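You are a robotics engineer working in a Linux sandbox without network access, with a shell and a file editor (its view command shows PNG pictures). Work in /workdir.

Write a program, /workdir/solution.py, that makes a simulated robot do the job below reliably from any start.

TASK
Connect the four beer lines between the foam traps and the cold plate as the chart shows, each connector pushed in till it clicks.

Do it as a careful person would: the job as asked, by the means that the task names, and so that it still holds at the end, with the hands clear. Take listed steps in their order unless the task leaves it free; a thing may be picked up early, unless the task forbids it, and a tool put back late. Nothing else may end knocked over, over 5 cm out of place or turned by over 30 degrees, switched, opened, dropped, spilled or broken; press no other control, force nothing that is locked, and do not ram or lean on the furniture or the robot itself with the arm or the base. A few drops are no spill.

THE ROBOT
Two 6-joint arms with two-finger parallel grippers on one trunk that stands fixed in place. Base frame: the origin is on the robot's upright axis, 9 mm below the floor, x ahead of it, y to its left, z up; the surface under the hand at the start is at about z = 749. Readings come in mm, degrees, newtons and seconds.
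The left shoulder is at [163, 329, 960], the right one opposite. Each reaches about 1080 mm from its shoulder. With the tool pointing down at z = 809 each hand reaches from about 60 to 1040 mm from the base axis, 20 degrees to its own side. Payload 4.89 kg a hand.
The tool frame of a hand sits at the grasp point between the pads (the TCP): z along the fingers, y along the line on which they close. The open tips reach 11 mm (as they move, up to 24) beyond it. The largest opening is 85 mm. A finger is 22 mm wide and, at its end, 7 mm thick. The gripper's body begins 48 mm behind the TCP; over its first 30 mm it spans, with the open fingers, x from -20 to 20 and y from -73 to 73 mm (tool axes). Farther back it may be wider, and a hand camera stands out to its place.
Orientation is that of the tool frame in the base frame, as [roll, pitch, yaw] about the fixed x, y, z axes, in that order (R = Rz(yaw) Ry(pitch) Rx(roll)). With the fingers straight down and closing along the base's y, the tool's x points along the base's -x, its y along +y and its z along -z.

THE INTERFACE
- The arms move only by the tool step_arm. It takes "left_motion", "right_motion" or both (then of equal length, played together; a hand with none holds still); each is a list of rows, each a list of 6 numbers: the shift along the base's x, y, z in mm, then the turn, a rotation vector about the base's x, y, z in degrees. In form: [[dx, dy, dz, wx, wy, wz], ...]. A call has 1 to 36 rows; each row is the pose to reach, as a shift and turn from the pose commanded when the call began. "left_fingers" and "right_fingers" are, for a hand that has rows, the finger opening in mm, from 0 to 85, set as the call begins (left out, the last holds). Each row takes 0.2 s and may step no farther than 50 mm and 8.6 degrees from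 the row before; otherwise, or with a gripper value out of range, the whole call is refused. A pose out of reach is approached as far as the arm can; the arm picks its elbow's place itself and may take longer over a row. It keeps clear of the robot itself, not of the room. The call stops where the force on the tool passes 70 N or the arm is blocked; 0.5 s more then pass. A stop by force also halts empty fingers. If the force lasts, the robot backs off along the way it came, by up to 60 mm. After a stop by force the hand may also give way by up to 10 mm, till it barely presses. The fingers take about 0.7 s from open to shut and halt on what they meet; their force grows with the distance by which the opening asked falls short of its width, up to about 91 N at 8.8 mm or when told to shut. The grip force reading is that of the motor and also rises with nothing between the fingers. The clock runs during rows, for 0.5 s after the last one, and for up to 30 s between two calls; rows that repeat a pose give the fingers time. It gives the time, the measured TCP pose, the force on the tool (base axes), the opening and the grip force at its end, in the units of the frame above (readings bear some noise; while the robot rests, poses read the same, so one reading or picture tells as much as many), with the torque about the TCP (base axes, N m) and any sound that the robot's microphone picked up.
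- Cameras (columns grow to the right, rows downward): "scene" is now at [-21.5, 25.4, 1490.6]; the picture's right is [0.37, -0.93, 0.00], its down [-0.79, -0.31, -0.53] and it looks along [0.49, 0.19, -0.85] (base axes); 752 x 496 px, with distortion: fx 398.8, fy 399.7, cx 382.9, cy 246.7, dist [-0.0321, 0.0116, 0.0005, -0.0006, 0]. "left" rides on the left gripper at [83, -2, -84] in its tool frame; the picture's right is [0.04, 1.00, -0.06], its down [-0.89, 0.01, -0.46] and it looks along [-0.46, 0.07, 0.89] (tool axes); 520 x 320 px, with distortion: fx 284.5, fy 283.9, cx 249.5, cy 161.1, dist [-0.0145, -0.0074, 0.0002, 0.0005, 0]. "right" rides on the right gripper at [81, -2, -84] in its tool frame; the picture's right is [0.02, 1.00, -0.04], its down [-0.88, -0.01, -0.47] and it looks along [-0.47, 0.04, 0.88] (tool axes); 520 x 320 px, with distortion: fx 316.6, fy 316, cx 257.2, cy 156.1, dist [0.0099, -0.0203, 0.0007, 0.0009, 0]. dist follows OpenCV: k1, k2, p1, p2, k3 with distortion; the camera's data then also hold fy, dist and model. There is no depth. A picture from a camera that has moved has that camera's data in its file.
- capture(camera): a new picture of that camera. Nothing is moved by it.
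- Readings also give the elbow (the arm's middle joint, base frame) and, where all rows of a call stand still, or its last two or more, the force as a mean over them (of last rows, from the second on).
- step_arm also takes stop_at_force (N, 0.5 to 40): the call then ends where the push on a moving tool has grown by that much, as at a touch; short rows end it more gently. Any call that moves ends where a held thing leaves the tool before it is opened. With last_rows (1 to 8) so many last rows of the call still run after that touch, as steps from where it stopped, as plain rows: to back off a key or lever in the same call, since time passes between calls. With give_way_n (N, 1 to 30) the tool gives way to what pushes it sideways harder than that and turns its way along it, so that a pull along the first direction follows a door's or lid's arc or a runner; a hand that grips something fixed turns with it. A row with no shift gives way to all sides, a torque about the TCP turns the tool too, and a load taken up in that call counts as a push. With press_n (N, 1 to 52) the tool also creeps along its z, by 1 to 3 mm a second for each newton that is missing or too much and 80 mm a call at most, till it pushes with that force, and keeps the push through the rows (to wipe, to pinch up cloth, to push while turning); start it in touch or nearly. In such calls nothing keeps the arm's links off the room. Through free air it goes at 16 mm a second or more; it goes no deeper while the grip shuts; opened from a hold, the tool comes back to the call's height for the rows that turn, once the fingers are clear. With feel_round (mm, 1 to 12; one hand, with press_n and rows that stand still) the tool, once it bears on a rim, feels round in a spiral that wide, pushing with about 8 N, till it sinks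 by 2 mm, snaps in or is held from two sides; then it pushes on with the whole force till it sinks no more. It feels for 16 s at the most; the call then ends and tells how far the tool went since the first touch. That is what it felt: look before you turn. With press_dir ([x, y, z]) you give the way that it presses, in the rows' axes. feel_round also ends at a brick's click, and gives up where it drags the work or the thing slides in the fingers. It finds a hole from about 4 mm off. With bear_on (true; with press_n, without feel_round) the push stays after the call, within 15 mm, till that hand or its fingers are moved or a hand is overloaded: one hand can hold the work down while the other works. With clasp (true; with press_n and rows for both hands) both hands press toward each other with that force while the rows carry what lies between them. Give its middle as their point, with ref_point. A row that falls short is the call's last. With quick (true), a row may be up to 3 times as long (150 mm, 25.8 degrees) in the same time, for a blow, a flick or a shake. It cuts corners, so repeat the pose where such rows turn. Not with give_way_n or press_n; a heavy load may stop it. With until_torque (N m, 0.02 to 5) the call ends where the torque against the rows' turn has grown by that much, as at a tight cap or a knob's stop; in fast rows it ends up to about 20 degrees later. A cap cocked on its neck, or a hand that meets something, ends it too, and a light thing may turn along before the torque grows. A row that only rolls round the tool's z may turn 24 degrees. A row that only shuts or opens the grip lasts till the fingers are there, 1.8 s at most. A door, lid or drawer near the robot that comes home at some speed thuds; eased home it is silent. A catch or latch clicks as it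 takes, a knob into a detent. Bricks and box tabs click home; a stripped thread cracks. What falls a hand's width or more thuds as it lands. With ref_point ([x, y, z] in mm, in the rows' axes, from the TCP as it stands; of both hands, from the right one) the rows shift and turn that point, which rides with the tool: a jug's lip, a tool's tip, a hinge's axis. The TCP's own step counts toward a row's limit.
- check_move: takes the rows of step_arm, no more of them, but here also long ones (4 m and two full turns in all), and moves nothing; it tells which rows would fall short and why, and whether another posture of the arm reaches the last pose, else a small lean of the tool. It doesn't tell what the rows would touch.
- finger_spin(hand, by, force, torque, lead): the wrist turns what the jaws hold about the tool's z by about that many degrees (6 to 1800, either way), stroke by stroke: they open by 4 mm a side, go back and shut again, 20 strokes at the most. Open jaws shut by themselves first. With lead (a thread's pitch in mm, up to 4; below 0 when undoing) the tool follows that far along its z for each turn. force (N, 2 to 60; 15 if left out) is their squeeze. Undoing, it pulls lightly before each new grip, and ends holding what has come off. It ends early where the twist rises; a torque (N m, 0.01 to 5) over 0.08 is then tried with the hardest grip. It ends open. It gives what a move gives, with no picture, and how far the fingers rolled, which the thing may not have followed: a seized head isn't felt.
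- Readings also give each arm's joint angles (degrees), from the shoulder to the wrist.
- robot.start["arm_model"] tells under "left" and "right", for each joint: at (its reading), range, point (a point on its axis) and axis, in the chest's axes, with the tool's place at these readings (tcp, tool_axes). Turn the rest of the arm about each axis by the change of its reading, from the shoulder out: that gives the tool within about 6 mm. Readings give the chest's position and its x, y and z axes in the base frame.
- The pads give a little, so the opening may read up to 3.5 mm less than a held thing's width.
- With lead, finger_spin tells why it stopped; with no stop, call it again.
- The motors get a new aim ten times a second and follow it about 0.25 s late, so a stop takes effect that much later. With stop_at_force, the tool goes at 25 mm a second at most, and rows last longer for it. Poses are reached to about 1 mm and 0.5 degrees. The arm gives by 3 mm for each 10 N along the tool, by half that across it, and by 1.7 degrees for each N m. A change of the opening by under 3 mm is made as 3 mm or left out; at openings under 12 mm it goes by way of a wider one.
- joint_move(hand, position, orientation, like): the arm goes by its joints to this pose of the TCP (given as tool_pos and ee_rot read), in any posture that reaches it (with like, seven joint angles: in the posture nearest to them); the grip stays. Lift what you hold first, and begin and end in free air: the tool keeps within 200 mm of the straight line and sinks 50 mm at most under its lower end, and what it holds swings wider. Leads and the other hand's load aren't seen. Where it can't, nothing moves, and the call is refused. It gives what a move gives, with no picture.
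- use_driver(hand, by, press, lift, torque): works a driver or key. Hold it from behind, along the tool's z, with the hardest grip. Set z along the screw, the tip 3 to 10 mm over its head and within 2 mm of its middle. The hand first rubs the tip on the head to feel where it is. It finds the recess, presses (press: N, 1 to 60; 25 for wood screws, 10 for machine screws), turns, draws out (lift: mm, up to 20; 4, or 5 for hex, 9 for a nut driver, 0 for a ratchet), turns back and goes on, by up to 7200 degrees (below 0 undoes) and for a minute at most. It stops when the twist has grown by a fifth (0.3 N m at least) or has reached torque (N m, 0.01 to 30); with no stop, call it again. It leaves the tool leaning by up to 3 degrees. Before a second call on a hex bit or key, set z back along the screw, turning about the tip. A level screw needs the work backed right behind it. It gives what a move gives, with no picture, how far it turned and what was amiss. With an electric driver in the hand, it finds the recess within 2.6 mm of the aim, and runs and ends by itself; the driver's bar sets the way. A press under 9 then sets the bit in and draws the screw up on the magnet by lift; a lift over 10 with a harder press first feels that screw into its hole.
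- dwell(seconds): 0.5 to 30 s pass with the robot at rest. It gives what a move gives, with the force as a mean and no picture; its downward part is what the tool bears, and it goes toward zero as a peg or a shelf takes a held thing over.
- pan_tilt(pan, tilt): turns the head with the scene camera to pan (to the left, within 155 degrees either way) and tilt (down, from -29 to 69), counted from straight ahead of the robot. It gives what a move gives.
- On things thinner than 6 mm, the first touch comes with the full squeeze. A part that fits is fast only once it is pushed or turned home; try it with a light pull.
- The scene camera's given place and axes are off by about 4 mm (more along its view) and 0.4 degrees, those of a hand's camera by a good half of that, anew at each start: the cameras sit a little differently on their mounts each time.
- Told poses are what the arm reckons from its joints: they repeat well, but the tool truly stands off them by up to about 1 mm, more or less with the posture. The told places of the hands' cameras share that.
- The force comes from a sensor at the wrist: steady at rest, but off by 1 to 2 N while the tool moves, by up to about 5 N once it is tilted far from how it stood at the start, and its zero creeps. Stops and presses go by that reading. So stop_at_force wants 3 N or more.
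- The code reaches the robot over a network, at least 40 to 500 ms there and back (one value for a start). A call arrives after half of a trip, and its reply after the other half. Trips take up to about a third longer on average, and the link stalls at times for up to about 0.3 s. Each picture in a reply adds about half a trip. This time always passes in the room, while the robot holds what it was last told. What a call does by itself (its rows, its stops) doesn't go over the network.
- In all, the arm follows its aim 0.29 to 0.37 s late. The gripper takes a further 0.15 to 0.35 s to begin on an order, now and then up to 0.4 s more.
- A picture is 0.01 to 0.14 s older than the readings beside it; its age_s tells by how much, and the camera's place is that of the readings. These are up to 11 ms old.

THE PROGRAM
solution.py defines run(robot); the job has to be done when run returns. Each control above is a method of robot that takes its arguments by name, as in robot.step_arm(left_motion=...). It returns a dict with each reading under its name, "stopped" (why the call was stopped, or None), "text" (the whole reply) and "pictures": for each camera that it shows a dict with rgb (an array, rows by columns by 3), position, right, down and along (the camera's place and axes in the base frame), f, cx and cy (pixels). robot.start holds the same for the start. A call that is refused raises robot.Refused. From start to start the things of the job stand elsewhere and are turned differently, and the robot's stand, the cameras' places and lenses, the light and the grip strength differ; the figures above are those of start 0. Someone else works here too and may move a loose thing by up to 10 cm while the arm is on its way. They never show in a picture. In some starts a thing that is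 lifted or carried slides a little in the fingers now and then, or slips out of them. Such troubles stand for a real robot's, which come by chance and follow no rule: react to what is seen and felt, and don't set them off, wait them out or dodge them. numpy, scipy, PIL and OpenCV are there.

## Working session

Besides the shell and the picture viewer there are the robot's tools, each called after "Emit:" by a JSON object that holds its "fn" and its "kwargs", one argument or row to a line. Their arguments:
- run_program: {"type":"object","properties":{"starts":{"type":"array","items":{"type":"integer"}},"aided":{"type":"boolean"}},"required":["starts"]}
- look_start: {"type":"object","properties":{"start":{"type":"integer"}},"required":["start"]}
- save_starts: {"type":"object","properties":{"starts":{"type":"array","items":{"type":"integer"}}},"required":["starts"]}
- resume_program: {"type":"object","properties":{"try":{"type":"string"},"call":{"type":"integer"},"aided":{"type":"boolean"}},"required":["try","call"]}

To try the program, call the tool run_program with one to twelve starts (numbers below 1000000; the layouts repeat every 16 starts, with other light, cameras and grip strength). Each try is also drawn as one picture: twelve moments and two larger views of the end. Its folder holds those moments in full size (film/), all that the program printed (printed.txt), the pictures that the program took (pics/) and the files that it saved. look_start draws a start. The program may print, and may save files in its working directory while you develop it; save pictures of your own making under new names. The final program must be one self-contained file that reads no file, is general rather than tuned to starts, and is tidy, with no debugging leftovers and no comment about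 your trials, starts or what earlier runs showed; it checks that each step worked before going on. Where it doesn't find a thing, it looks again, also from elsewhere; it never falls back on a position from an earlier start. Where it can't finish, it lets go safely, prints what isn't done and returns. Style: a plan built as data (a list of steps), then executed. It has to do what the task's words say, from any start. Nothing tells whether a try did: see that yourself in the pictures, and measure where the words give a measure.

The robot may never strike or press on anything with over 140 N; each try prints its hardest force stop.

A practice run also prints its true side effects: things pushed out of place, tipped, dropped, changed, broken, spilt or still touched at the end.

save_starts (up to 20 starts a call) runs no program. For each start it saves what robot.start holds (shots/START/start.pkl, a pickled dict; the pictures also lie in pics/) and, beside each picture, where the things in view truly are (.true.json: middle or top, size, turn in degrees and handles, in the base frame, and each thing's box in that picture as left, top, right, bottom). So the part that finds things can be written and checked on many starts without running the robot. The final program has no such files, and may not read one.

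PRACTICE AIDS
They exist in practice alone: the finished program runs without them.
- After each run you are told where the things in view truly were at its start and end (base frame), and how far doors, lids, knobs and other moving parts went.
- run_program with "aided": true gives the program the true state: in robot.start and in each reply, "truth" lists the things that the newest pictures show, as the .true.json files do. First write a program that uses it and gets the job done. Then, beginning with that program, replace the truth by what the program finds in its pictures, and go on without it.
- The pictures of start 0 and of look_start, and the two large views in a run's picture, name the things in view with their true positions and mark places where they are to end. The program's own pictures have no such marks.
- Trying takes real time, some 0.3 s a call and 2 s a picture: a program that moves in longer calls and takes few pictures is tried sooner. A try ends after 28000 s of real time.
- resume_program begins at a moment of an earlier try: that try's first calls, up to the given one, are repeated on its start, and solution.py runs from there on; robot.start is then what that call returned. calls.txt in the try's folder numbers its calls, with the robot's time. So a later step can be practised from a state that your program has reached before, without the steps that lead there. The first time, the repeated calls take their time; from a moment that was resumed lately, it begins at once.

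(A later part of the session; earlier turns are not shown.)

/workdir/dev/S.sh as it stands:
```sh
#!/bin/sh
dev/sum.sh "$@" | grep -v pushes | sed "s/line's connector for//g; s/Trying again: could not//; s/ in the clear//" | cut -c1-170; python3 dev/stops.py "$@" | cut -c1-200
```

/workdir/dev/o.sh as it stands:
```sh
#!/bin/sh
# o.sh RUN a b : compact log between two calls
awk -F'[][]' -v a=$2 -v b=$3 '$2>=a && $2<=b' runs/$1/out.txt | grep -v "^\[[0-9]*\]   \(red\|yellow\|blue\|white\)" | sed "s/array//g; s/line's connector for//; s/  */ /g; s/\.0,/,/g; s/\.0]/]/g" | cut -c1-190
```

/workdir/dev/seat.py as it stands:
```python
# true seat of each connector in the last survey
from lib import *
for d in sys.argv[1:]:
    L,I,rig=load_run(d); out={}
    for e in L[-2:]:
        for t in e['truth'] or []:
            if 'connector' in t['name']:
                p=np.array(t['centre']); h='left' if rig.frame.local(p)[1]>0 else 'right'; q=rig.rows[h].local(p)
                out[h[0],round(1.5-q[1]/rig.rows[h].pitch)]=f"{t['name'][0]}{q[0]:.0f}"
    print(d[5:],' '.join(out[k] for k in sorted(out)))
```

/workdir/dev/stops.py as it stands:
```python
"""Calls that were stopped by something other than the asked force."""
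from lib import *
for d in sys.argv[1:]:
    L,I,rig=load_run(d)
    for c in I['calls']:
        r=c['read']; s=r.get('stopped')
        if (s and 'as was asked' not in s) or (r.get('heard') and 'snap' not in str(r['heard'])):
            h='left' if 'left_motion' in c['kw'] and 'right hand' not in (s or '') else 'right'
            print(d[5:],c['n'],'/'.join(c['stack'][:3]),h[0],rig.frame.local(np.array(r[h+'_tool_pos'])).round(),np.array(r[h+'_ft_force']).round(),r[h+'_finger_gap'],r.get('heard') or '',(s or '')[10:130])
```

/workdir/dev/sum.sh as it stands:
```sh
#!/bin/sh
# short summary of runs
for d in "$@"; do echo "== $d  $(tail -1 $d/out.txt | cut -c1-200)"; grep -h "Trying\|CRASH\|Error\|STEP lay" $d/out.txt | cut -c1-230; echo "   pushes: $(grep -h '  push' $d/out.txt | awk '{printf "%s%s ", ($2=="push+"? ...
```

Emit:
{"fn": "run_program", "kwargs": {
  "starts": [63,70,72,77,79,86,75,76,80,81,82,83],
  "aided": true
}}

```text
start 63: the program ran to its end; ended at 747 s after 513 calls; force stops 1, the hardest at 70 N; side effects: none; picture: runs/021_start63/film.png
truly, at the start (base frame, mm): red beer line middle [360.0, 209.0, 745.0]; red connector middle [428.0, 444.0, 749.0], turned 156.0 degrees; red connector middle [336.0, -34.0, 749.0], turned -178.0 degrees; yellow beer line middle [318.0, 225.0, 745.0]; yellow connector middle [325.0, 470.0, 749.0], turned -173.0 degrees; yellow connector middle [319.0, -19.0, 749.0], turned -3.0 degrees; blue beer line middle [487.0, 176.0, 747.0]; blue connector middle [491.0, 420.0, 749.0], turned 0.0 degrees; blue connector middle [493.0, -68.0, 749.0], turned -177.0 degrees; white beer line middle [466.0, 281.0, 750.0]; white connector middle [444.0, 527.0, 749.0], turned 6.0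 degrees; white connector middle [501.0, 38.0, 749.0], turned -172.0 degrees; line chart middle [782.0, 172.0, 868.0], turned -73.0 degrees; tweed purse middle [668.0, -141.0, 753.0]; shortbread box middle [563.0, -200.0, 758.0], turned -88.0 degrees; whisky box middle [495.0, -221.0, 758.0], turned -87.0 degrees
truly, at the end (base frame, mm): red beer line middle [422.0, 228.0, 763.0]; red connector middle [525.0, 386.0, 779.0], turned -89.0 degrees; red connector middle [527.0, 79.0, 779.0], turned -89.0 degrees; yellow beer line middle [406.0, 223.0, 762.0]; yellow connector middle [525.0, 339.0, 779.0], turned 92.0 degrees; yellow connector middle [527.0, 126.0, 779.0], turned 133.0 degrees; blue beer line middle [424.0, 130.0, 760.0]; blue connector middle [525.0, 291.0, 779.0], turned -91.0 degrees; blue connector middle [528.0, -16.0, 779.0], turned -87.0 degrees; white beer line middle [406.0, 136.0, 767.0]; white connector middle [525.0, 244.0, 779.0], turned -90.0 degrees; white connector middle [527.0, 32.0, 779.0], turned -90.0 degrees; whisky box middle [357.0, -174.0, 758.0], turned -93.0 degrees; whisky box middle [418.0, -213.0, 758.0], turned -90.0 degrees; whisky box middle [495.0, -221.0, 758.0], turned -87.0 degrees; shortbread box middle [563.0, -200.0, 758.0], turned -88.0 degrees

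start 70: the program ran to its end; ended at 596 s after 434 calls; force stops 0; side effects: none; picture: runs/021_start70/film.png
truly, at the start (base frame, mm): 
truly, at the end (base frame, mm):

start 72: the program ran to its end; ended at 709 s after 510 calls; force stops 0; side effects: none; picture: runs/021_start72/film.png
truly, at the start (base frame, mm): red beer line middle [424.0, 174.0, 736.0]; red connector middle [413.0, 418.0, 739.0], turned -175.0 degrees; red connector middle [426.0, -52.0, 742.0], turned 8.0 degrees; yellow beer line middle [325.0, 261.0, 735.0]; yellow connector middle [309.0, 504.0, 739.0], turned 173.0 degrees; yellow connector middle [395.0, 29.0, 739.0], turned 17.0 degrees; blue beer line middle [368.0, 179.0, 737.0]; blue connector middle [344.0, 415.0, 739.0], turned 18.0 degrees; blue connector middle [307.0, -55.0, 739.0], turned 152.0 degrees; white beer line middle [249.0, 175.0, 735.0]; white connector middle [236.0, -70.0, 739.0], turned -7.0 degrees; line chart middle [686.0, 168.0, 873.0], turned -90.0 degrees; whisky box middle [399.0, -200.0, 749.0], turned -90.0 degrees; shortbread box middle [479.0, -250.0, 750.0], turned -91.0 degrees; whisky box middle [329.0, -201.0, 749.0], turned -87.0 degrees; tweed purse middle [588.0, -217.0, 743.0]
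truly, at the end (base frame, mm): red beer line middle [342.0, 216.0, 748.0]; red connector middle [430.0, 389.0, 770.0], turned -89.0 degrees; red connector middle [436.0, 81.0, 770.0], turned 77.0 degrees; yellow beer line middle [313.0, 220.0, 750.0]; yellow connector middle [431.0, 340.0, 770.0], turned 122.0 degrees; yellow connector middle [435.0, 129.0, 770.0], turned 77.0 degrees; blue beer line middle [332.0, 128.0, 750.0]; blue connector middle [432.0, 291.0, 770.0], turned -94.0 degrees; blue connector middle [438.0, -17.0, 770.0], turned -86.0 degrees; white beer line middle [314.0, 125.0, 752.0]; white connector middle [433.0, 242.0, 770.0], turned 99.0 degrees; white connector middle [437.0, 31.0, 770.0], turned 88.0 degrees; whisky box middle [329.0, -201.0, 749.0], turned -87.0 degrees; whisky box middle [399.0, -200.0, 749.0], turned -90.0 degrees; whisky box middle [259.0, -203.0, 749.0], turned -89.0 degrees; shortbread box middle [479.0, -250.0, 750.0], turned -91.0 degrees
truly, parts that move: brown carton left top flap turns from 90 (shut) to 0 (open) degrees: 0 at the start, 0 to 0 on the way, 0 at the end

start 77: the program ran to its end; ended at 965 s after 669 calls; force stops 0; side effects: none; picture: runs/021_start77/film.png
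truly, at the start (base frame, mm): red beer line middle [770.0, 124.0, 740.0]; red connector middle [865.0, 350.0, 739.0], turned 139.0 degrees; red connector middle [683.0, -104.0, 739.0], turned 148.0 degrees; yellow beer line middle [662.0, 102.0, 735.0]; yellow connector middle [741.0, 331.0, 739.0], turned 166.0 degrees; yellow connector middle [548.0, -116.0, 739.0], turned 165.0 degrees; blue beer line middle [791.0, 42.0, 735.0]; blue connector middle [905.0, 247.0, 739.0], turned 167.0 degrees; blue connector middle [641.0, -148.0, 739.0], turned 159.0 degrees; white beer line middle [720.0, 32.0, 737.0]; white connector middle [847.0, 243.0, 739.0], turned 140.0 degrees; white connector middle [609.0, -188.0, 739.0], turned -23.0 degrees; whisky box middle [597.0, -295.0, 749.0], turned -122.0 degrees; shortbread box middle [665.0, -336.0, 748.0], turned -119.0 degrees; whisky box middle [537.0, -259.0, 749.0], turned -119.0 degrees; whisky box middle [477.0, -223.0, 749.0], turned -121.0 degrees
truly, at the end (base frame, mm): red beer line middle [767.0, 108.0, 758.0]; red connector middle [936.0, 189.0, 771.0], turned -119.0 degrees; red connector middle [777.0, -76.0, 771.0], turned -122.0 degrees; yellow beer line middle [747.0, 80.0, 751.0]; yellow connector middle [911.0, 146.0, 770.0], turned 65.0 degrees; yellow connector middle [802.0, -34.0, 771.0], turned 44.0 degrees; blue beer line middle [716.0, 24.0, 749.0]; blue connector middle [885.0, 103.0, 771.0], turned 64.0 degrees; blue connector middle [725.0, -162.0, 771.0], turned 61.0 degrees; white beer line middle [728.0, 53.0, 756.0]; white connector middle [859.0, 61.0, 771.0], turned 57.0 degrees; white connector middle [751.0, -119.0, 771.0], turned 58.0 degrees; whisky box middle [537.0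, -259.0, 749.0], turned -119.0 degrees; whisky box middle [597.0, -295.0, 749.0], turned -122.0 degrees; whisky box middle [477.0, -223.0, 749.0], turned -121.0 degrees; shortbread box middle [665.0, -336.0, 748.0], turned -119.0 degrees

start 79: the program ran to its end; ended at 552 s after 413 calls; force stops 0; side effects: none; picture: runs/021_start79/film.png
truly, at the start (base frame, mm): red beer line middle [364.0, 207.0, 745.0]; red connector middle [427.0, 443.0, 749.0], turned 159.0 degrees; red connector middle [354.0, -33.0, 749.0], turned 10.0 degrees; yellow beer line middle [317.0, 225.0, 745.0]; yellow connector middle [325.0, 470.0, 749.0], turned -173.0 degrees; yellow connector middle [318.0, -19.0, 749.0], turned -3.0 degrees; blue beer line middle [487.0, 176.0, 747.0]; blue connector middle [490.0, 420.0, 749.0], turned 0.0 degrees; blue connector middle [493.0, -68.0, 749.0], turned -177.0 degrees; white beer line middle [463.0, 281.0, 747.0]; white connector middle [440.0, 526.0, 749.0], turned 2.0 degrees; white connector middle [496.0, 38.0, 749.0], turned 176.0 degrees; whisky box middle [357.0, -174.0, 758.0], turned -93.0 degrees; shortbread box middle [563.0, -200.0, 758.0], turned -88.0 degrees; whisky box middle [418.0, -213.0, 758.0], turned -90.0 degrees; whisky box middle [495.0, -221.0, 758.0], turned -87.0 degrees
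truly, at the end (base frame, mm): red beer line middle [422.0, 226.0, 763.0]; red connector middle [525.0, 386.0, 779.0], turned 98.0 degrees; red connector middle [527.0, 79.0, 779.0], turned -55.0 degrees; yellow beer line middle [406.0, 222.0, 762.0]; yellow connector middle [525.0, 339.0, 779.0], turned 93.0 degrees; yellow connector middle [527.0, 126.0, 779.0], turned 75.0 degrees; blue beer line middle [424.0, 130.0, 760.0]; blue connector middle [525.0, 291.0, 779.0], turned -90.0 degrees; blue connector middle [528.0, -16.0, 779.0], turned -88.0 degrees; white beer line middle [407.0, 128.0, 761.0]; white connector middle [525.0, 244.0, 779.0], turned -93.0 degrees; white connector middle [527.0, 32.0, 779.0], turned -89.0 degrees; whisky box middle [357.0, -174.0, 758.0], turned -93.0 degrees; whisky box middle [418.0, -213.0, 758.0], turned -90.0 degrees; whisky box middle [495.0, -221.0, 758.0], turned -87.0 degrees; shortbread box middle [563.0, -200.0, 758.0], turned -88.0 degrees

start 86: the program ran to its end; ended at 687 s after 490 calls; force stops 0; side effects: none; picture: runs/021_start86/film.png
truly, at the start (base frame, mm): 
truly, at the end (base frame, mm):

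start 75: the program ran to its end; ended at 604 s after 418 calls; force stops 0; side effects: none; picture: runs/021_start75/film.png
truly, at the start (base frame, mm): red beer line middle [410.0, 327.0, 754.0]; red connector middle [384.0, 568.0, 758.0], turned -169.0 degrees; red connector middle [402.0, 82.0, 758.0], turned 176.0 degrees; yellow beer line middle [330.0, 355.0, 754.0]; yellow connector middle [288.0, 590.0, 758.0], turned 12.0 degrees; yellow connector middle [291.0, 117.0, 758.0], turned 158.0 degrees; blue beer line middle [459.0, 280.0, 754.0]; blue connector middle [431.0, 524.0, 758.0], turned -172.0 degrees; blue connector middle [495.0, 38.0, 758.0], turned -145.0 degrees; white beer line middle [377.0, 290.0, 754.0]; white connector middle [332.0, 526.0, 758.0], turned -125.0 degrees; white connector middle [370.0, 46.0, 758.0], turned 174.0 degrees; whisky box middle [432.0, -118.0, 767.0], turned -83.0 degrees; whisky box middle [510.0, -133.0, 767.0], turned -82.0 degrees; shortbread box middle [603.0, -93.0, 767.0], turned -44.0 degrees; whisky box middle [368.0, -155.0, 767.0], turned -80.0 degrees
truly, at the end (base frame, mm): red beer line middle [401.0, 303.0, 769.0]; red connector middle [486.0, 478.0, 789.0], turned -176.0 degrees; red connector middle [517.0, 171.0, 788.0], turned -26.0 degrees; yellow beer line middle [382.0, 302.0, 772.0]; yellow connector middle [491.0, 430.0, 789.0], turned 98.0 degrees; yellow connector middle [512.0, 219.0, 789.0], turned 81.0 degrees; blue beer line middle [408.0, 210.0, 771.0]; blue connector middle [495.0, 381.0, 788.0], turned 115.0 degrees; blue connector middle [527.0, 75.0, 789.0], turned -82.0 degrees; white beer line middle [393.0, 205.0, 770.0]; white connector middle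 [500.0, 333.0, 788.0], turned 102.0 degrees; white connector middle [522.0, 123.0, 789.0], turned 76.0 degrees; whisky box middle [432.0, -118.0, 767.0], turned -83.0 degrees; whisky box middle [510.0, -133.0, 767.0], turned -82.0 degrees; shortbread box middle [603.0, -93.0, 767.0], turned -44.0 degrees; whisky box middle [368.0, -155.0, 767.0], turned -80.0 degrees
truly, parts that move: brown carton left bottom flap turns from 90 (shut) to 0 (open) degrees: 0 at the start, 0 to 0 on the way, 0 at the end; brown carton front bottom flap turns from 90 (shut) to 0 (open) degrees: 0 at the start, 0 to 0 on the way, 0 at the end; brown carton left wall turns from 90 (shut) to 0 (open) degrees: 2 at the start, 2 to 2 on the way, 2 at the end

start 76: the program ran to its end; ended at 628 s after 465 calls; force stops 0; side effects: none; picture: runs/021_start76/film.png
truly, at the start (base frame, mm): red beer line middle [500.0, 132.0, 734.0]; red connector middle [529.0, 375.0, 738.0], turned 167.0 degrees; red connector middle [517.0, -108.0, 738.0], turned -178.0 degrees; yellow beer line middle [385.0, 166.0, 734.0]; yellow connector middle [316.0, 395.0, 738.0], turned 18.0 degrees; yellow connector middle [400.0, -78.0, 738.0], turned -180.0 degrees; blue beer line middle [452.0, 163.0, 734.0]; blue connector middle [483.0, 405.0, 738.0], turned 172.0 degrees; blue connector middle [438.0, -79.0, 738.0], turned 174.0 degrees; white beer line middle [444.0, 216.0, 736.0]; white connector middle [414.0, 458.0, 738.0], turned 11.0 degrees; white connector middle [467.0, -28.0, 738.0], turned -174.0 degrees; shortbread box middle [592.0, -226.0, 750.0], turned -101.0 degrees; tweed purse middle [738.0, -189.0, 743.0]; whisky box middle [496.0, -216.0, 749.0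], turned -89.0 degrees; whisky box middle [431.0, -194.0, 749.0], turned -88.0 degrees
truly, at the end (base frame, mm): red beer line middle [441.0, 221.0, 753.0]; red connector middle [537.0, 394.0, 769.0], turned 101.0 degrees; red connector middle [542.0, 87.0, 769.0], turned 87.0 degrees; yellow beer line middle [419.0, 228.0, 756.0]; yellow connector middle [538.0, 346.0, 769.0], turned 92.0 degrees; yellow connector middle [541.0, 134.0, 769.0], turned 58.0 degrees; blue beer line middle [439.0, 144.0, 748.0]; blue connector middle [539.0, 298.0, 769.0], turned 135.0 degrees; blue connector middle [543.0, -9.0, 769.0], turned 16.0 degrees; white beer line middle [425.0, 164.0, 751.0]; white connector middle [539.0, 251.0, 769.0], turned -93.0 degrees; white connector middle [543.0, 38.0, 769.0], turned -85.0 degrees; whisky box middle [431.0, -194.0, 749.0], turned -88.0 degrees; whisky box middle [361.0, -195.0, 749.0], turned -90.0 degrees; whisky box middle [496.0, -216.0, 749.0], turned -89.0 degrees; shortbread box middle [592.0, -226.0, 750.0], turned -101.0 degrees

start 80: the program ran to its end; ended at 715 s after 513 calls; force stops 0; side effects: none; picture: runs/021_start80/film.png
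truly, at the start (base frame, mm): red beer line middle [407.0, 242.0, 753.0]; red connector middle [380.0, 487.0, 757.0], turned -176.0 degrees; red connector middle [426.0, -4.0, 757.0], turned 179.0 degrees; yellow beer line middle [277.0, 202.0, 753.0]; yellow connector middle [281.0, -44.0, 757.0], turned 178.0 degrees; blue beer line middle [459.0, 282.0, 753.0]; blue connector middle [464.0, 528.0, 757.0], turned 175.0 degrees; blue connector middle [485.0, 39.0, 757.0], turned -162.0 degrees; white beer line middle [329.0, 306.0, 753.0]; white connector middle [325.0, 60.0, 757.0], turned -4.0 degrees; shortbread box middle [536.0, -122.0, 766.0], turned -87.0 degrees; tweed purse middle [660.0, -105.0, 762.0]; whisky box middle [460.0, -118.0, 766.0], turned -91.0 degrees; line chart middle [742.0, 248.0, 884.0], turned -94.0 degrees; whisky box middle [384.0, -131.0, 766.0], turned -87.0 degrees; whisky box middle [318.0, -151.0, 766.0], turned -83.0 degrees
truly, at the end (base frame, mm): red beer line middle [385.0, 295.0, 769.0]; red connector middle [485.0, 460.0, 789.0], turned 140.0 degrees; red connector middle [491.0, 151.0, 789.0], turned -23.0 degrees; yellow beer line middle [369.0, 313.0, 777.0]; yellow connector middle [486.0, 411.0, 789.0], turned 78.0 degrees; yellow connector middle [490.0, 200.0, 789.0], turned -81.0 degrees; blue beer line middle [387.0, 199.0, 768.0]; blue connector middle [487.0, 361.0, 789.0], turned 98.0 degrees; blue connector middle [493.0, 52.0, 789.0], turned 86.0 degrees; white beer line middle [370.0, 193.0, 769.0]; white connector middle [488.0, 312.0, 789.0], turned 95.0 degrees; white connector middle [492.0, 102.0, 789.0], turned 50.0 degrees; whisky box middle [460.0, -118.0, 766.0], turned -91.0 degrees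; whisky box middle [384.0, -131.0, 766.0], turned -87.0 degrees; shortbread box middle [536.0, -122.0, 766.0], turned -87.0 degrees; whisky box middle [318.0, -151.0, 766.0], turned -83.0 degrees
truly, parts that move: brown carton left bottom flap turns from 90 (shut) to 0 (open) degrees: 0 at the start, 0 to 0 on the way, 0 at the end; brown carton front bottom flap turns from 90 (shut) to 0 (open) degrees: 0 at the start, 0 to 0 on the way, 0 at the end

start 81: the program ran to its end; ended at 886 s after 533 calls; force stops 0; side effects: none; picture: runs/021_start81/film.png
truly, at the start (base frame, mm): red beer line middle [368.0, 247.0, 743.0]; red connector middle [353.0, 490.0, 747.0], turned -179.0 degrees; red connector middle [349.0, 2.0, 747.0], turned 169.0 degrees; yellow beer line middle [247.0, 217.0, 743.0]; yellow connector middle [228.0, -29.0, 747.0], turned -7.0 degrees; blue beer line middle [413.0, 173.0, 743.0]; blue connector middle [435.0, 418.0, 747.0], turned 174.0 degrees; blue connector middle [430.0, -68.0, 747.0], turned 9.0 degrees; white beer line middle [286.0, 231.0, 743.0]; white connector middle [283.0, 478.0, 747.0], turned -179.0 degrees; white connector middle [300.0, -14.0, 747.0], turned 3.0 degrees; line chart middle [746.0, 101.0, 880.0], turned -90.0 degrees; shortbread box middle [492.0, -184.0, 758.0], turned -87.0 degrees; tweed purse middle [597.0, -196.0, 752.0]; whisky box middle [412.0, -185.0, 758.0], turned -90.0 degrees; whisky box middle [342.0, -186.0, 758.0], turned -87.0 degrees
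truly, at the end (base frame, mm): red beer line middle [345.0, 240.0, 758.0]; red connector middle [444.0, 406.0, 779.0], turned 120.0 degrees; red connector middle [449.0, 96.0, 779.0], turned -41.0 degrees; yellow beer line middle [324.0, 238.0, 763.0]; yellow connector middle [445.0, 356.0, 779.0], turned 92.0 degrees; yellow connector middle [448.0, 146.0, 779.0], turned 91.0 degrees; blue beer line middle [345.0, 141.0, 759.0]; blue connector middle [446.0, 305.0, 779.0], turned -90.0 degrees; blue connector middle [451.0, -5.0, 779.0], turned 12.0 degrees; white beer line middle [327.0, 138.0, 759.0]; white connector middle [447.0, 255.0, 779.0], turned 92.0 degrees; white connector middle [450.0, 45.0, 779.0], turned 87.0 degrees; whisky box middle [342.0, -186.0, 758.0], turned -87.0 degrees; whisky box middle [412.0, -185.0, 758.0], turned -90.0 degrees; whisky box middle [272.0, -188.0, 758.0], turned -89.0 degrees; shortbread box middle [492.0, -184.0, 758.0], turned -87.0 degrees
truly, parts that move: brown carton left top flap turns from 90 (shut) to 0 (open) degrees: 0 at the start, 0 to 0 on the way, 0 at the end

start 82: the program ran to its end; ended at 1087 s after 670 calls; force stops 0; side effects: none; picture: runs/021_start82/film.png
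truly, at the start (base frame, mm): red beer line middle [771.0, 140.0, 744.0]; red connector middle [887.0, 355.0, 745.0], turned 148.0 degrees; red connector middle [640.0, -68.0, 745.0], turned -35.0 degrees; yellow beer line middle [630.0, 118.0, 741.0]; yellow connector middle [676.0, 357.0, 745.0], turned 162.0 degrees; yellow connector middle [573.0, -120.0, 745.0], turned -17.0 degrees; blue beer line middle [758.0, 130.0, 743.0]; blue connector middle [822.0, 367.0, 745.0], turned -13.0 degrees; blue connector middle [696.0, -108.0, 745.0], turned 164.0 degrees; white beer line middle [665.0, 31.0, 741.0]; white connector middle [754.0, 259.0, 745.0], turned 153.0 degrees; white connector middle [600.0, -205.0, 745.0], turned 161.0 degrees; whisky box middle [544.0, -293.0, 755.0], turned -105.0 degrees; whisky box middle [612.0, -296.0, 755.0], turned -102.0 degrees; whisky box middle [680.0, -312.0, 755.0], turned -105.0 degrees; brown carton left bottom flap middle [569.0, -461.0, 745.0], turned to 0.0 degrees (shut 90.0, open 0.0)
truly, at the end (base frame, mm): red beer line middle [721.0, 111.0, 761.0]; red connector middle [857.0, 249.0, 775.0], turned -101.0 degrees; red connector middle [787.0, -51.0, 775.0], turned -106.0 degrees; yellow beer line middle [702.0, 113.0, 761.0]; yellow connector middle [846.0, 202.0, 775.0], turned 81.0 degrees; yellow connector middle [798.0, -4.0, 775.0], turned 75.0 degrees; blue beer line middle [703.0, 28.0, 755.0]; blue connector middle [835.0, 155.0, 775.0], turned -112.0 degrees; blue connector middle [765.0, -145.0, 775.0], turned -96.0 degrees; white beer line middle [697.0, 60.0, 756.0]; white connector middle [824.0, 109.0, 775.0], turned 112.0 degrees; white connector middle [776.0, -98.0, 775.0], turned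 -100.0 degrees; whisky box middle [612.0, -296.0, 755.0], turned -102.0 degrees; whisky box middle [680.0, -312.0, 755.0], turned -105.0 degrees; whisky box middle [544.0, -293.0, 755.0], turned -105.0 degrees; shortbread box middle [750.0, -358.0, 756.0], turned -105.0 degrees
truly, parts that move: brown carton left bottom flap turns from 90 (shut) to 0 (open) degrees: 0 at the start, 0 to 0 on the way, 0 at the end

start 83: the program ran to its end; ended at 591 s after 430 calls; force stops 0; side effects: none; picture: runs/021_start83/film.png
truly, at the start (base frame, mm): red beer line middle [750.0, 121.0, 738.0]; red connector middle [831.0, 352.0, 742.0], turned 152.0 degrees; red connector middle [693.0, -112.0, 742.0], turned 152.0 degrees; yellow beer line middle [656.0, 71.0, 738.0]; yellow connector middle [694.0, 309.0, 742.0], turned -7.0 degrees; yellow connector middle [582.0, -162.0, 742.0], turned -175.0 degrees; blue beer line middle [823.0, 64.0, 738.0]; blue connector middle [858.0, 307.0, 742.0], turned 171.0 degrees; blue connector middle [763.0, -174.0, 742.0], turned 160.0 degrees; white beer line middle [687.0, 48.0, 738.0]; white connector middle [750.0, 283.0, 742.0], turned 159.0 degrees; white connector middle [640.0, -192.0, 742.0], turned -8.0 degrees; whisky box middle [561.0, -293.0, 752.0], turned -107.0 degrees; whisky box middle [639.0, -309.0, 752.0], turned -103.0 degrees; whisky box middle [707.0, -327.0, 752.0], turned -106.0 degrees; shortbread box middle [784.0, -348.0, 754.0], turned -103.0 degrees
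truly, at the end (base frame, mm): red beer line middle [760.0, 96.0, 753.0]; red connector middle [899.0, 229.0, 773.0], turned -103.0 degrees; red connector middle [821.0, -68.0, 773.0], turned -94.0 degrees; yellow beer line middle [741.0, 102.0, 755.0]; yellow connector middle [887.0, 183.0, 773.0], turned 98.0 degrees; yellow connector middle [833.0, -22.0, 773.0], turned 56.0 degrees; blue beer line middle [734.0, 5.0, 755.0]; blue connector middle [875.0, 136.0, 773.0], turned -138.0 degrees; blue connector middle [796.0, -162.0, 773.0], turned -103.0 degrees; white beer line middle [717.0, 6.0, 755.0]; white connector middle [862.0, 89.0, 773.0], turned 83.0 degrees; white connector middle [809.0, -115.0, 773.0], turned 63.0 degrees; whisky box middle [639.0, -309.0, 752.0], turned -103.0 degrees; whisky box middle [707.0, -327.0, 752.0], turned -106.0 degrees; whisky box middle [561.0, -293.0, 752.0], turned -107.0 degrees; shortbread box middle [784.0, -348.0, 754.0], turned -103.0 degrees
```

```bash
cd /workdir && dev/S.sh runs/021*; python3 dev/seat.py runs/021*
```

```text
== runs/021_start63  [513] All four lines are connected as the chart shows.
[304]  take the red  socket 2: the fingers stand 0 mm apart, 9 mm above their place
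[316] STEP lay the red  socket 2
== runs/021_start70  [434] All four lines are connected as the chart shows.
[66] STEP lay the blue  socket 4
== runs/021_start72  [510] All four lines are connected as the chart shows.
[74] STEP lay the red  socket 2
[93] STEP lay the red  ALE
[297] STEP lay the yellow  PALE
[406] STEP lay the white  CIDER
== runs/021_start75  [418] All four lines are connected as the chart shows.
== runs/021_start76  [465] All four lines are connected as the chart shows.
[66] STEP lay the red  ALE
[282] STEP lay the red  ALE
== runs/021_start77  [669] All four lines are connected as the chart shows.
[172] STEP lay the white  CIDER
[202]  take the blue  socket 4: the fingers stand 22 mm apart, 10 mm above their place
[231]  take the blue  socket 4: the fingers stand 23 mm apart, 10 mm above their place
[249] STEP lay the red  ALE
[279]  take the red  socket 2: the fingers stand 22 mm apart, 6 mm above their place
[302]  take the white  socket 3: there is no room for the fingers
[334]  take the red  socket 2: the fingers stand 23 mm apart, 6 mm above their place
[354] STEP lay the white  socket 3
[460] STEP lay the red  socket 2
[479] STEP lay the blue  socket 4
== runs/021_start79  [413] All four lines are connected as the chart shows.
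== runs/021_start80  [513] All four lines are connected as the chart shows.
[66] STEP lay the blue  PORTER
[85] STEP lay the blue  socket 4
[383] STEP lay the yellow  PALE
[409] STEP lay the yellow  socket 1
== runs/021_start81  [533] All four lines are connected as the chart shows.
[69] STEP lay the blue  PORTER
[88] STEP lay the blue  socket 4
[289] STEP lay the white  CIDER
[393] STEP lay the yellow  socket 1
[413] STEP lay the yellow  PALE
== runs/021_start82  [670] All four lines are connected as the chart shows.
[62]  take the red  ALE: there is no room for the fingers
[74] STEP lay the red  ALE
[184]  push home the blue  socket 4: could not ease the pin in: the pin sticks 6 mm deep
[480] STEP lay the yellow  socket 1
[590]  push home the yellow  socket 1: could not ease the pin in: the pin sticks 4 mm deep
== runs/021_start83  [430] All four lines are connected as the chart shows.
== runs/021_start86  [490] All four lines are connected as the chart shows.
[69] STEP lay the blue  socket 4
[89] STEP lay the blue  PORTER
[380] STEP lay the yellow  socket 1
021_start63 162 shift/press/press_till_click r [ -43. -153.   59.] [-5. -2.  2.] 9.2 snap  row 2 (right hand): the force on the tool passed its limit at 70 N (the readings are from after the stop); th
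021_start63 r-11 y-12 b-12 w-13 y-11 r-11 w-12 b-11
021_start70 
021_start72 r-11 y-11 b-11 w-11 y-12 r-12 w-11 b-11
021_start75 r-12 y-12 b-13 w-13 y-12 r-11 w-11 b-11
021_start76 r-12 y-11 b-11 w-11 y-12 r-12 w-12 b-12
021_start77 r-13 y-12 b-12 w-13 y-12 r-12 w-12 b-12
021_start79 r-11 y-12 b-12 w-13 y-12 r-12 w-12 b-11
021_start80 r-12 y-12 b-12 w-12 y-12 r-12 w-12 b-13
021_start81 r-12 y-12 b-11 w-11 y-12 r-12 w-12 b-12
021_start82 r-12 y-12 b-12 w-12 y-12 r-11 w-11 b-11
021_start83 r-14 y-14 b-13 w-14 y-13 r-12 w-12 b-12
021_start86 
```

View /workdir/runs/021_start70/film.png

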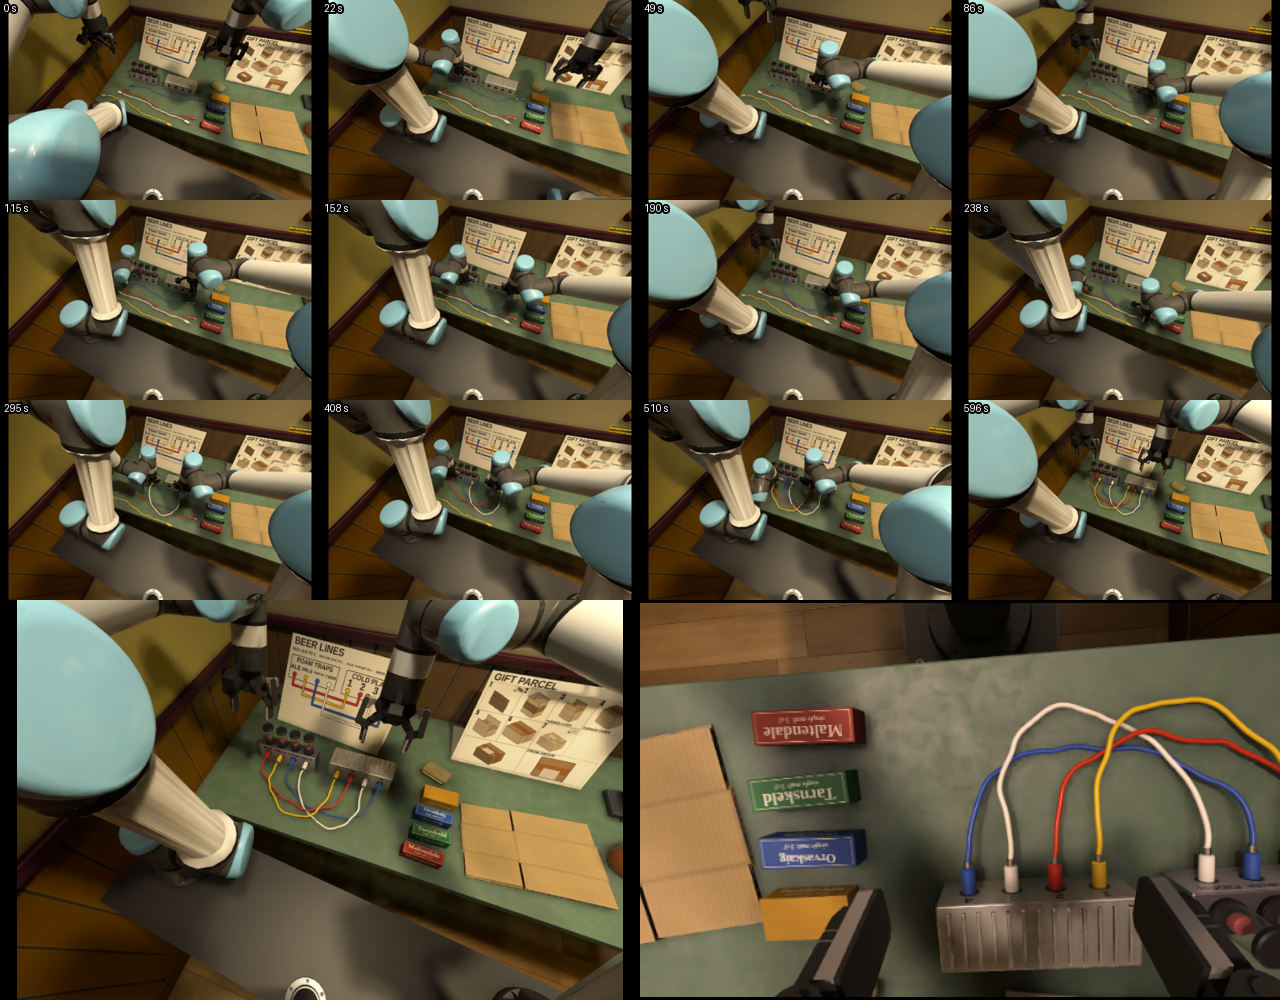

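```bash
cd /workdir && dev/o.sh 021_start82 150 200 | cut -c1-200; dev/o.sh 021_start82 555 600 | cut -c1-200
```

```text
[156] push+ 12 3.3 [-10.7 1.3 1.5] []
[156] push 0 0 3.3
[156] STEP ease the pin in
[157] push+ 16 4.2 [-13. 2.2 2. ] []
[158] push+ 16 4.3 [-16.8 2.6 4.6] []
[159] push+ 20 4.3 [-19.3 2.4 3.2] []
[160] steer 6 4.7 [-7.6 0.4 2.3]
[161] push+ 16 4.6 [-16.6 0.9 4.8] []
[162] push+ 16 4.7 [-16.1 3.5 2.8] []
[163] push+ 20 4.8 [-19. 2.9 3.3] []
[164] steer 12 4.7 [-9.8 0.1 6. ]
[165] push+ 16 4.6 [-15.5 1.6 2.7] []
[166] push+ 16 4.6 [-15.2 1.5 0.9] []
[167] push+ 20 4.6 [-21. 3. -0.1] []
[168] steer 18 3.8 [-10.5 2. 7.2]
[169] push+ 16 3.8 [-16.1 1.2 4.5] []
[170] push+ 16 3.8 [-15.3 3.8 0.5] []
[171] push+ 20 3.8 [-21.9 2.9 1.3] []
[172] steer 24 3.0 [-10.9 2.2 6.5]
[173] push+ 16 2.9 [-17.1 1.6 3.8] []
[174] push+ 16 2.9 [-16.3 2.1 0.2] []
[175] push+ 20 2.9 [-22.6 1.4 0.6] []
[176] steer -6 6.4 [ 3.6 -0.8 -15. ]
[177] push+ 16 6.4 [-16.3 1.1 -8. ] []
[178] push+ 16 6.4 [-20.8 2.4 -3.2] []
[179] push+ 20 6.4 [-21.5 2.3 0.6] []
[180] steer -12 6.3 [-11.7 -1.3 -7.3]
[181] push+ 16 6.2 [-16.1 2.1 -2.7] []
[182] push+ 16 6.3 [-17.1 1.8 1.1] []
[183] push+ 20 6.3 [-21.2 1. 6.4] []
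[184] Trying again: could not push home the blue socket 4: could not ease the pin in: the pin sticks 6 mm deep
[186] lay [ -83.1 -233. 27.3] [-21.7 -5.1 0.2 -0. -0. -12.2]
[196] plan red 18.7 [(11, 0.2), (11, 4.4)] [('white', 'left', 7.8, 11, 0.2)]
[196] plan yellow 14.5 [(16, 0.7), None] [('yellow', 'right', 3.5, 11, 4.0)]
[196] plan blue -2.4 [(11, 0.2)] []
[196] plan white 10.2 [(11, 0.2), (11, 0.2)] []
[196] STEP take the blue socket 4
[199] close (([ 686. , -165.7, 745.1]), ([ 0.2, -0.6, 0. ]), 0, 1.42) (11, 29.6, 0.2) [([835, 155, 775], 91), ([687, -167, 745], 88)]
[558] push+ 12 4.7 [-10.1 1.3 0.5] []
[558] push 0 -8 4.7
[562] push+ 12 2.6 [-9.2 -1.2 3.2] []
[562] push 0 0 2.6
[562] STEP ease the pin in
[563] push+ 16 4.1 [-13.1 1.9 2.5] []
[564] push+ 16 4.4 [-16.2 1.6 3.3] []
[565] push+ 20 4.6 [-19.2 0.9 4.2] []
[566] steer 6 4.6 [-7.4 0.8 1.8]
[567] push+ 16 4.6 [-16.1 0.6 2.1] []
[568] push+ 16 4.7 [-19.4 -0.2 2.6] []
[569] push+ 20 4.8 [-18.8 2.1 2.2] []
[570] steer 12 4.4 [-7.9 1. 2. ]
[571] push+ 16 4.4 [-17.4 -1.4 4.6] []
[572] push+ 16 4.5 [-20.4 0. 4.9] []
[573] push+ 20 4.6 [-19.4 2.6 2.8] []
[574] steer 18 4.0 [-11.8 0.8 2.4]
[575] push+ 16 4.1 [-15. 0. 3.4] []
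[576] push+ 16 4.1 [-17.7 1.3 3.6] []
[577] push+ 20 4.1 [-20.2 2.7 3.8] []
[578] steer 24 3.7 [-11.4 -0.4 3.9]
[579] push+ 16 3.6 [-16.5 1.4 -0.3] []
[580] push+ 16 3.6 [-16.5 1.5 -0.2] []
[581] push+ 20 3.6 [-19.6 0.7 0.1] []
[582] steer -6 3.8 [-3.4 1.7 -7.1]
[583] push+ 16 3.8 [-17.1 0.7 -3.5] []
[584] push+ 16 3.8 [-18.1 0.5 -1.8] []
[585] push+ 20 3.9 [-20.8 2.2 -1.4] []
[586] steer -12 3.9 [-8.3 -0.4 -1.3]
[587] push+ 16 3.9 [-15.7 0.8 2.4] []
[588] push+ 16 3.8 [-19.3 -0.1 2.8] []
[589] push+ 20 3.9 [-18.7 2.3 2.6] []
[590] Trying again: could not push home the yellow socket 1: could not ease the pin in: the pin sticks 4 mm deep
[592] lay [-144.9 -233.1 27.4] [-36.2 15.9 0.2 0. 0. 4.7]
```

```bash
cd /workdir && python3 dev/ins.py runs/021_start82 | cut -c1-330; python3 dev/ins.py -b runs/021* | grep -E "==|FAIL|LOOSE| st" | cut -c1-250; grep -E "held|took" runs/021_start82/out.txt | cut -c1-200
```

```text
== runs/021_start82
110 t90 <2.5> <0:3.8> 14N@4.0(-2,2) 9N@5.9(1,4) 16N@7.4(8,7) c4.4 24N@7.6(9,4) 26N@9.7(12,2) 34N@11.3(2,1) 42N@13.4(-27,4)S -4N@13.1(6,2) -4N@13.1(9,-0) ok 16N@13.1(-2,2) 25N@13.2(-11,0) 25N@13.2(-6,2)
143 t90 <2.1> <0:3.3> 13N@4.2(-26,-0) 17N@4.3(-21,-0) 19N@4.3(-23,-2) st6 16N@4.6(-15,-1) 16N@4.7(-21,-7) 19N@4.8(-15,-2) st12 15N@4.6(9,-3) 15N@4.6(1,-5) 21N@4.6(-13,-10) st18 16N@3.8(8,-2) 16N@3.8(-12,-10) 22N@3.8(-16,-3) st24 17N@2.9(16,-4) 16N@2.9(-2,-10) 22N@2.9(-12,-6) st-6 16N@6.4(-104,-1) 21N@6.4(-90,-3) 21N@6.4(-72,-2) 
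211 t88 <1.7> <0:1.9> 8N@3.1(-24,-3) 13N@4.2(-23,-2) 15N@4.3(-26,-3) 13N@7.1(-23,-2) c5.7 23N@8.4(-19,-4) 29N@8.5(-22,-2) 39N@8.8(-28,-1) 48N@8.8(-53,-3) 55N@8.9(-66,-3) 52N@8.9(-45,-4) 56N@9.0(-56,-6) GAP10.0 19N@-15.2(-9,2) 28N@-14.8(-12,-5) 38N@-14.7(-12,-3) 44N@-14.5(-11,-6) 39N@-10.7(-17,-3)S GAP15.7 -1N@6.6(-21,-4) -5N@6.6
292 t91 <2.9> <0:3.2> 9N@4.9(8,4) 10N@6.3(6,3) 17N@7.5(4,3) c5.7 24N@7.6(10,3) 25N@9.5(3,2) 28N@13.3(-0,1)S -5N@13.2(21,8) -3N@13.2(8,2) ok 15N@13.2(2,2) 24N@13.2(-2,2) 24N@13.3(-0,1)
327 t91 <3.8> <0:3.1> 10N@4.6(-21,3) 13N@6.2(-25,-1) 16N@7.5(-24,-0) c6.5 23N@7.6(-28,-1) 26N@9.6(-23,-5) 30N@13.4(-29,-1)S -1N@13.4(-20,1) -1N@13.5(-24,-1) ok 14N@13.5(-31,-1) 27N@13.5(-39,0) 24N@13.5(-35,-8)
392 t91 <2.4> <0:3.1> 13N@3.9(-1,14) 14N@4.0(2,14) 11N@7.2(7,10) c5.6 21N@8.0(16,8) 30N@8.7(7,10) 25N@13.3(-4,9)S -3N@13.4(4,13) -3N@13.3(5,13) ok 15N@13.4(-2,12) 24N@13.4(6,14) 26N@13.4(0,9)
426 t97 <2.1> <0:0.2> <-2:2.6> 14N@3.9(-26,-0) 17N@4.4(-19,1) 21N@5.2(-24,-3) st-6 13N@7.5(-21,-2) c5.4 23N@8.2(-17,-2) 29N@8.9(-16,-3) 33N@12.1(-23,-1) 44N@14.0(-62,-4)S -2N@13.9(-1,-1) 0N@13.9(-15,-1) ok 17N@14.0(-25,-3) 28N@14.0(-24,-3) 25N@14.0(-23,-3)
516 t93 <2.5> <0:3.5> 11N@5.0(-2,9) 12N@6.3(-3,6) 16N@7.7(-1,6) c4.0 24N@7.8(-2,4) 25N@9.7(-3,2) 41N@9.8(-0,1) 47N@9.9(8,0) 38N@13.4(12,5)S -3N@13.2(18,5) -3N@13.3(13,8) ok 15N@13.3(2,7) 27N@13.3(-1,5) 26N@13.4(8,5)
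552 t81 <4.7> <0:2.6> 13N@4.1(-19,-1) 16N@4.4(-18,1) 19N@4.6(-20,4) st6 16N@4.6(-19,4) 19N@4.7(-15,6) 19N@4.8(-15,3) st12 17N@4.4(-23,4) 20N@4.5(-24,1) 19N@4.6(-24,1) st18 15N@4.1(-25,2) 18N@4.1(-26,0) 20N@4.1(-25,-1) st24 16N@3.6(-11,-5) 16N@3.6(-14,-2) 19N@3.6(-18,1) st-6 17N@3.8(-29,4) 18N@3.8(-25,4) 21N@3.9(-27,2) st-12 15N@
617 t90 <3.2> <0:3.0> 14N@3.8(-20,2) 17N@4.2(-27,2) 19N@4.5(-19,4) st6 c6.5 23N@7.7(-20,2) 31N@8.0(-24,2) 39N@8.4(-22,3) 43N@8.6(-20,1) 50N@9.5(-20,-0) 52N@9.7(-18,1) 50N@11.3(21,2) GAP10.0 18N@-13.6(-13,10) 28N@-13.5(-8,8) 32N@-12.0(-8,-2)S GAP15.1 -4N@6.3(-12,0) -2N@6.3(-15,3) ok 13N@6.2(-23,1) 24N@6.4(-26,6) 28N@6.4(-31,6)
== runs/021_start63
383 t85 <3.0> <0:2.2> 8N@4.7 11N@6.4 18N@6.3 18N@6.4 st6 c6.3 18N@9.5 19N@13.4S -2N@13.3 -2N@13.3 ok 15N@13.3 24N@13.4 27N@13.5
== runs/021_start70
== runs/021_start72
== runs/021_start75
== runs/021_start76
== runs/021_start77
== runs/021_start79
== runs/021_start80
== runs/021_start81
== runs/021_start82
143 t90 <2.1> <0:3.3> 13N@4.2 17N@4.3 19N@4.3 st6 16N@4.6 16N@4.7 19N@4.8 st12 15N@4.6 15N@4.6 21N@4.6 st18 16N@3.8 16N@3.8 22N@3.8 st24 17N@2.9 16N@2.9 22N@2.9 st-6 16N@6.4 21N@6.4 21N@6.4 st-12 16N@6.2 17N@6.3 21N@6.3 FAIL the pin sticks 6 mm deep
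426 t97 <2.1> <0:0.2> <-2:2.6> 14N@3.9 17N@4.4 21N@5.2 st-6 13N@7.5 c5.4 23N@8.2 29N@8.9 33N@12.1 44N@14.0S -2N@13.9 0N@13.9 ok 17N@14.0 28N@14.0 25N@14.0
552 t81 <4.7> <0:2.6> 13N@4.1 16N@4.4 19N@4.6 st6 16N@4.6 19N@4.7 19N@4.8 st12 17N@4.4 20N@4.5 19N@4.6 st18 15N@4.1 18N@4.1 20N@4.1 st24 16N@3.6 16N@3.6 19N@3.6 st-6 17N@3.8 18N@3.8 21N@3.9 st-12 15N@3.9 19N@3.8 19N@3.9 FAIL the pin sticks 4 mm deep
617 t90 <3.2> <0:3.0> 14N@3.8 17N@4.2 19N@4.5 st6 c6.5 23N@7.7 31N@8.0 39N@8.4 43N@8.6 50N@9.5 52N@9.7 50N@11.3 GAP10.0 18N@-13.6 28N@-13.5 32N@-12.0S GAP15.1 -4N@6.3 -2N@6.3 ok 13N@6.2 24N@6.4 28N@6.4
== runs/021_start83
176 t99 <1.7> <0:0.6> <-2:4.7> 19N@4.8 14N@4.7 21N@4.8 st-6 10N@8.6 c4.2 17N@11.3 25N@13.7S -3N@13.7 -3N@13.7 ok 17N@13.9 24N@13.8 27N@13.8
== runs/021_start86
448 t82 <5.7> <0:2.3> 9N@2.6 15N@2.7 10N@4.7 19N@4.7 st6 c4.7 GAP15.6 13N@9.8 20N@13.2S -4N@13.1 -4N@13.1 ok 13N@13.2 23N@13.2 25N@13.3
[74]   took -0.2 4.9 [ 0.5 -0.7 -0.1] [-0.4 -0.6 -0.3  0.  -0.4  0.1]
[93]   took -0.0 15.1 [ 0.6 -0.9  0.1] [-0.5 -0.4 -0.1  0.3  0.   0. ]
[102]   took 0.4 15.1 [-0.8 -0.7 -0.4] [ 0.   0.2  0.3  0.3 -0.   0.4]
[110]   held [810.  161.1 776.4] [([811.0, 161.0, 776.0], 90), ([728.0, -136.0, 821.0], 90)] [ 0.1 -0.4  0.2]
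[143]   held [ 740.1 -138.2  776.1] [([835.0, 155.0, 775.0], 90), ([741.0, -139.0, 776.0], 90)] [-0.8  0.6  0. ]
[204]   took -0.4 15.1 [-0.8 -0.1 -0.5] [ 0.  -0.1 -0.4  0.  -0.  -0.2]
[211]   held [ 740.  -139.3  776. ] [([835.0, 155.0, 775.0], 91), ([742.0, -140.0, 776.0], 88)] [-1.   0.9 -0.4]
[275]   took -0.1 15.7 [-0.2 -0.6  0.4] [ 0.2  0.   0.1 -0.1  0.  -0.3]
[284]   took 0.3 15.1 [-0.3 -0.9 -0.5] [0.4 0.6 0.2 0.1 0.1 0.4]
[292]   held [798.8 115.2 775.5] [([799.0, 115.0, 775.0], 91), ([738.0, -88.0, 820.0], 91)] [ 0.9 -0.7 -0.3]
[327]   held [751.3 -91.9 775.6] [([824.0, 108.0, 775.0], 90), ([751.0, -92.0, 775.0], 91)] [-0.9  0.4 -0.1]
[374]   took 0.4 15.1 [ 0.7 -1.   0.2] [-0.5 -0.3  0.3 -0.  -0.1  0.5]
[384]   took -0.7 15.1 [-0.5 -0.6 -0.7] [-0.5  0.6 -0.6  0.2 -0.4 -0.4]
[392]   held [832.2 255.1 776.4] [([833.0, 255.0, 776.0], 91), ([750.0, -42.0, 821.0], 97)] [ 0.4 -1.1  0. ]
[426]   held [761.1 -44.9 775.5] [([857.0, 249.0, 775.0], 91), ([762.0, -45.0, 776.0], 97)] [-2.1  0.8  0.1]
[480]   took -0.6 5.7 [-0.4 -0.6 -0.8] [ 0.3 -0.3 -0.8 -0.4 -0.3 -0.3]
[499]   took 0.2 15.1 [-0.8 -1.9  0.3] [ 0.1  0.3  0.2 -0.  -0.3  0.4]
[508]   took 0.4 15.1 [-0.7 -0.4 -0.9] [-0.   0.4  0.4 -0.  -0.2  0. ]
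[516]   held [821.3 208.7 775.9] [([822.0, 208.0, 775.0], 93), ([759.0, 5.0, 823.0], 81)] [-0.2 -0.8  0.3]
[552]   held [772.7   2.3 776.1] [([846.0, 202.0, 775.0], 92), ([771.0, 2.0, 778.0], 81)] [-1.   0.3 -0.3]
[610]   took 0.1 15.1 [-0.7 -1.  -1. ] [0.5 0.2 0.1 0.  0.1 0.1]
[617]   held [773.2   2.3 776.3] [([846.0, 202.0, 775.0], 91), ([773.0, 2.0, 776.0], 90)] [-0.7  0.4 -0.3]
```

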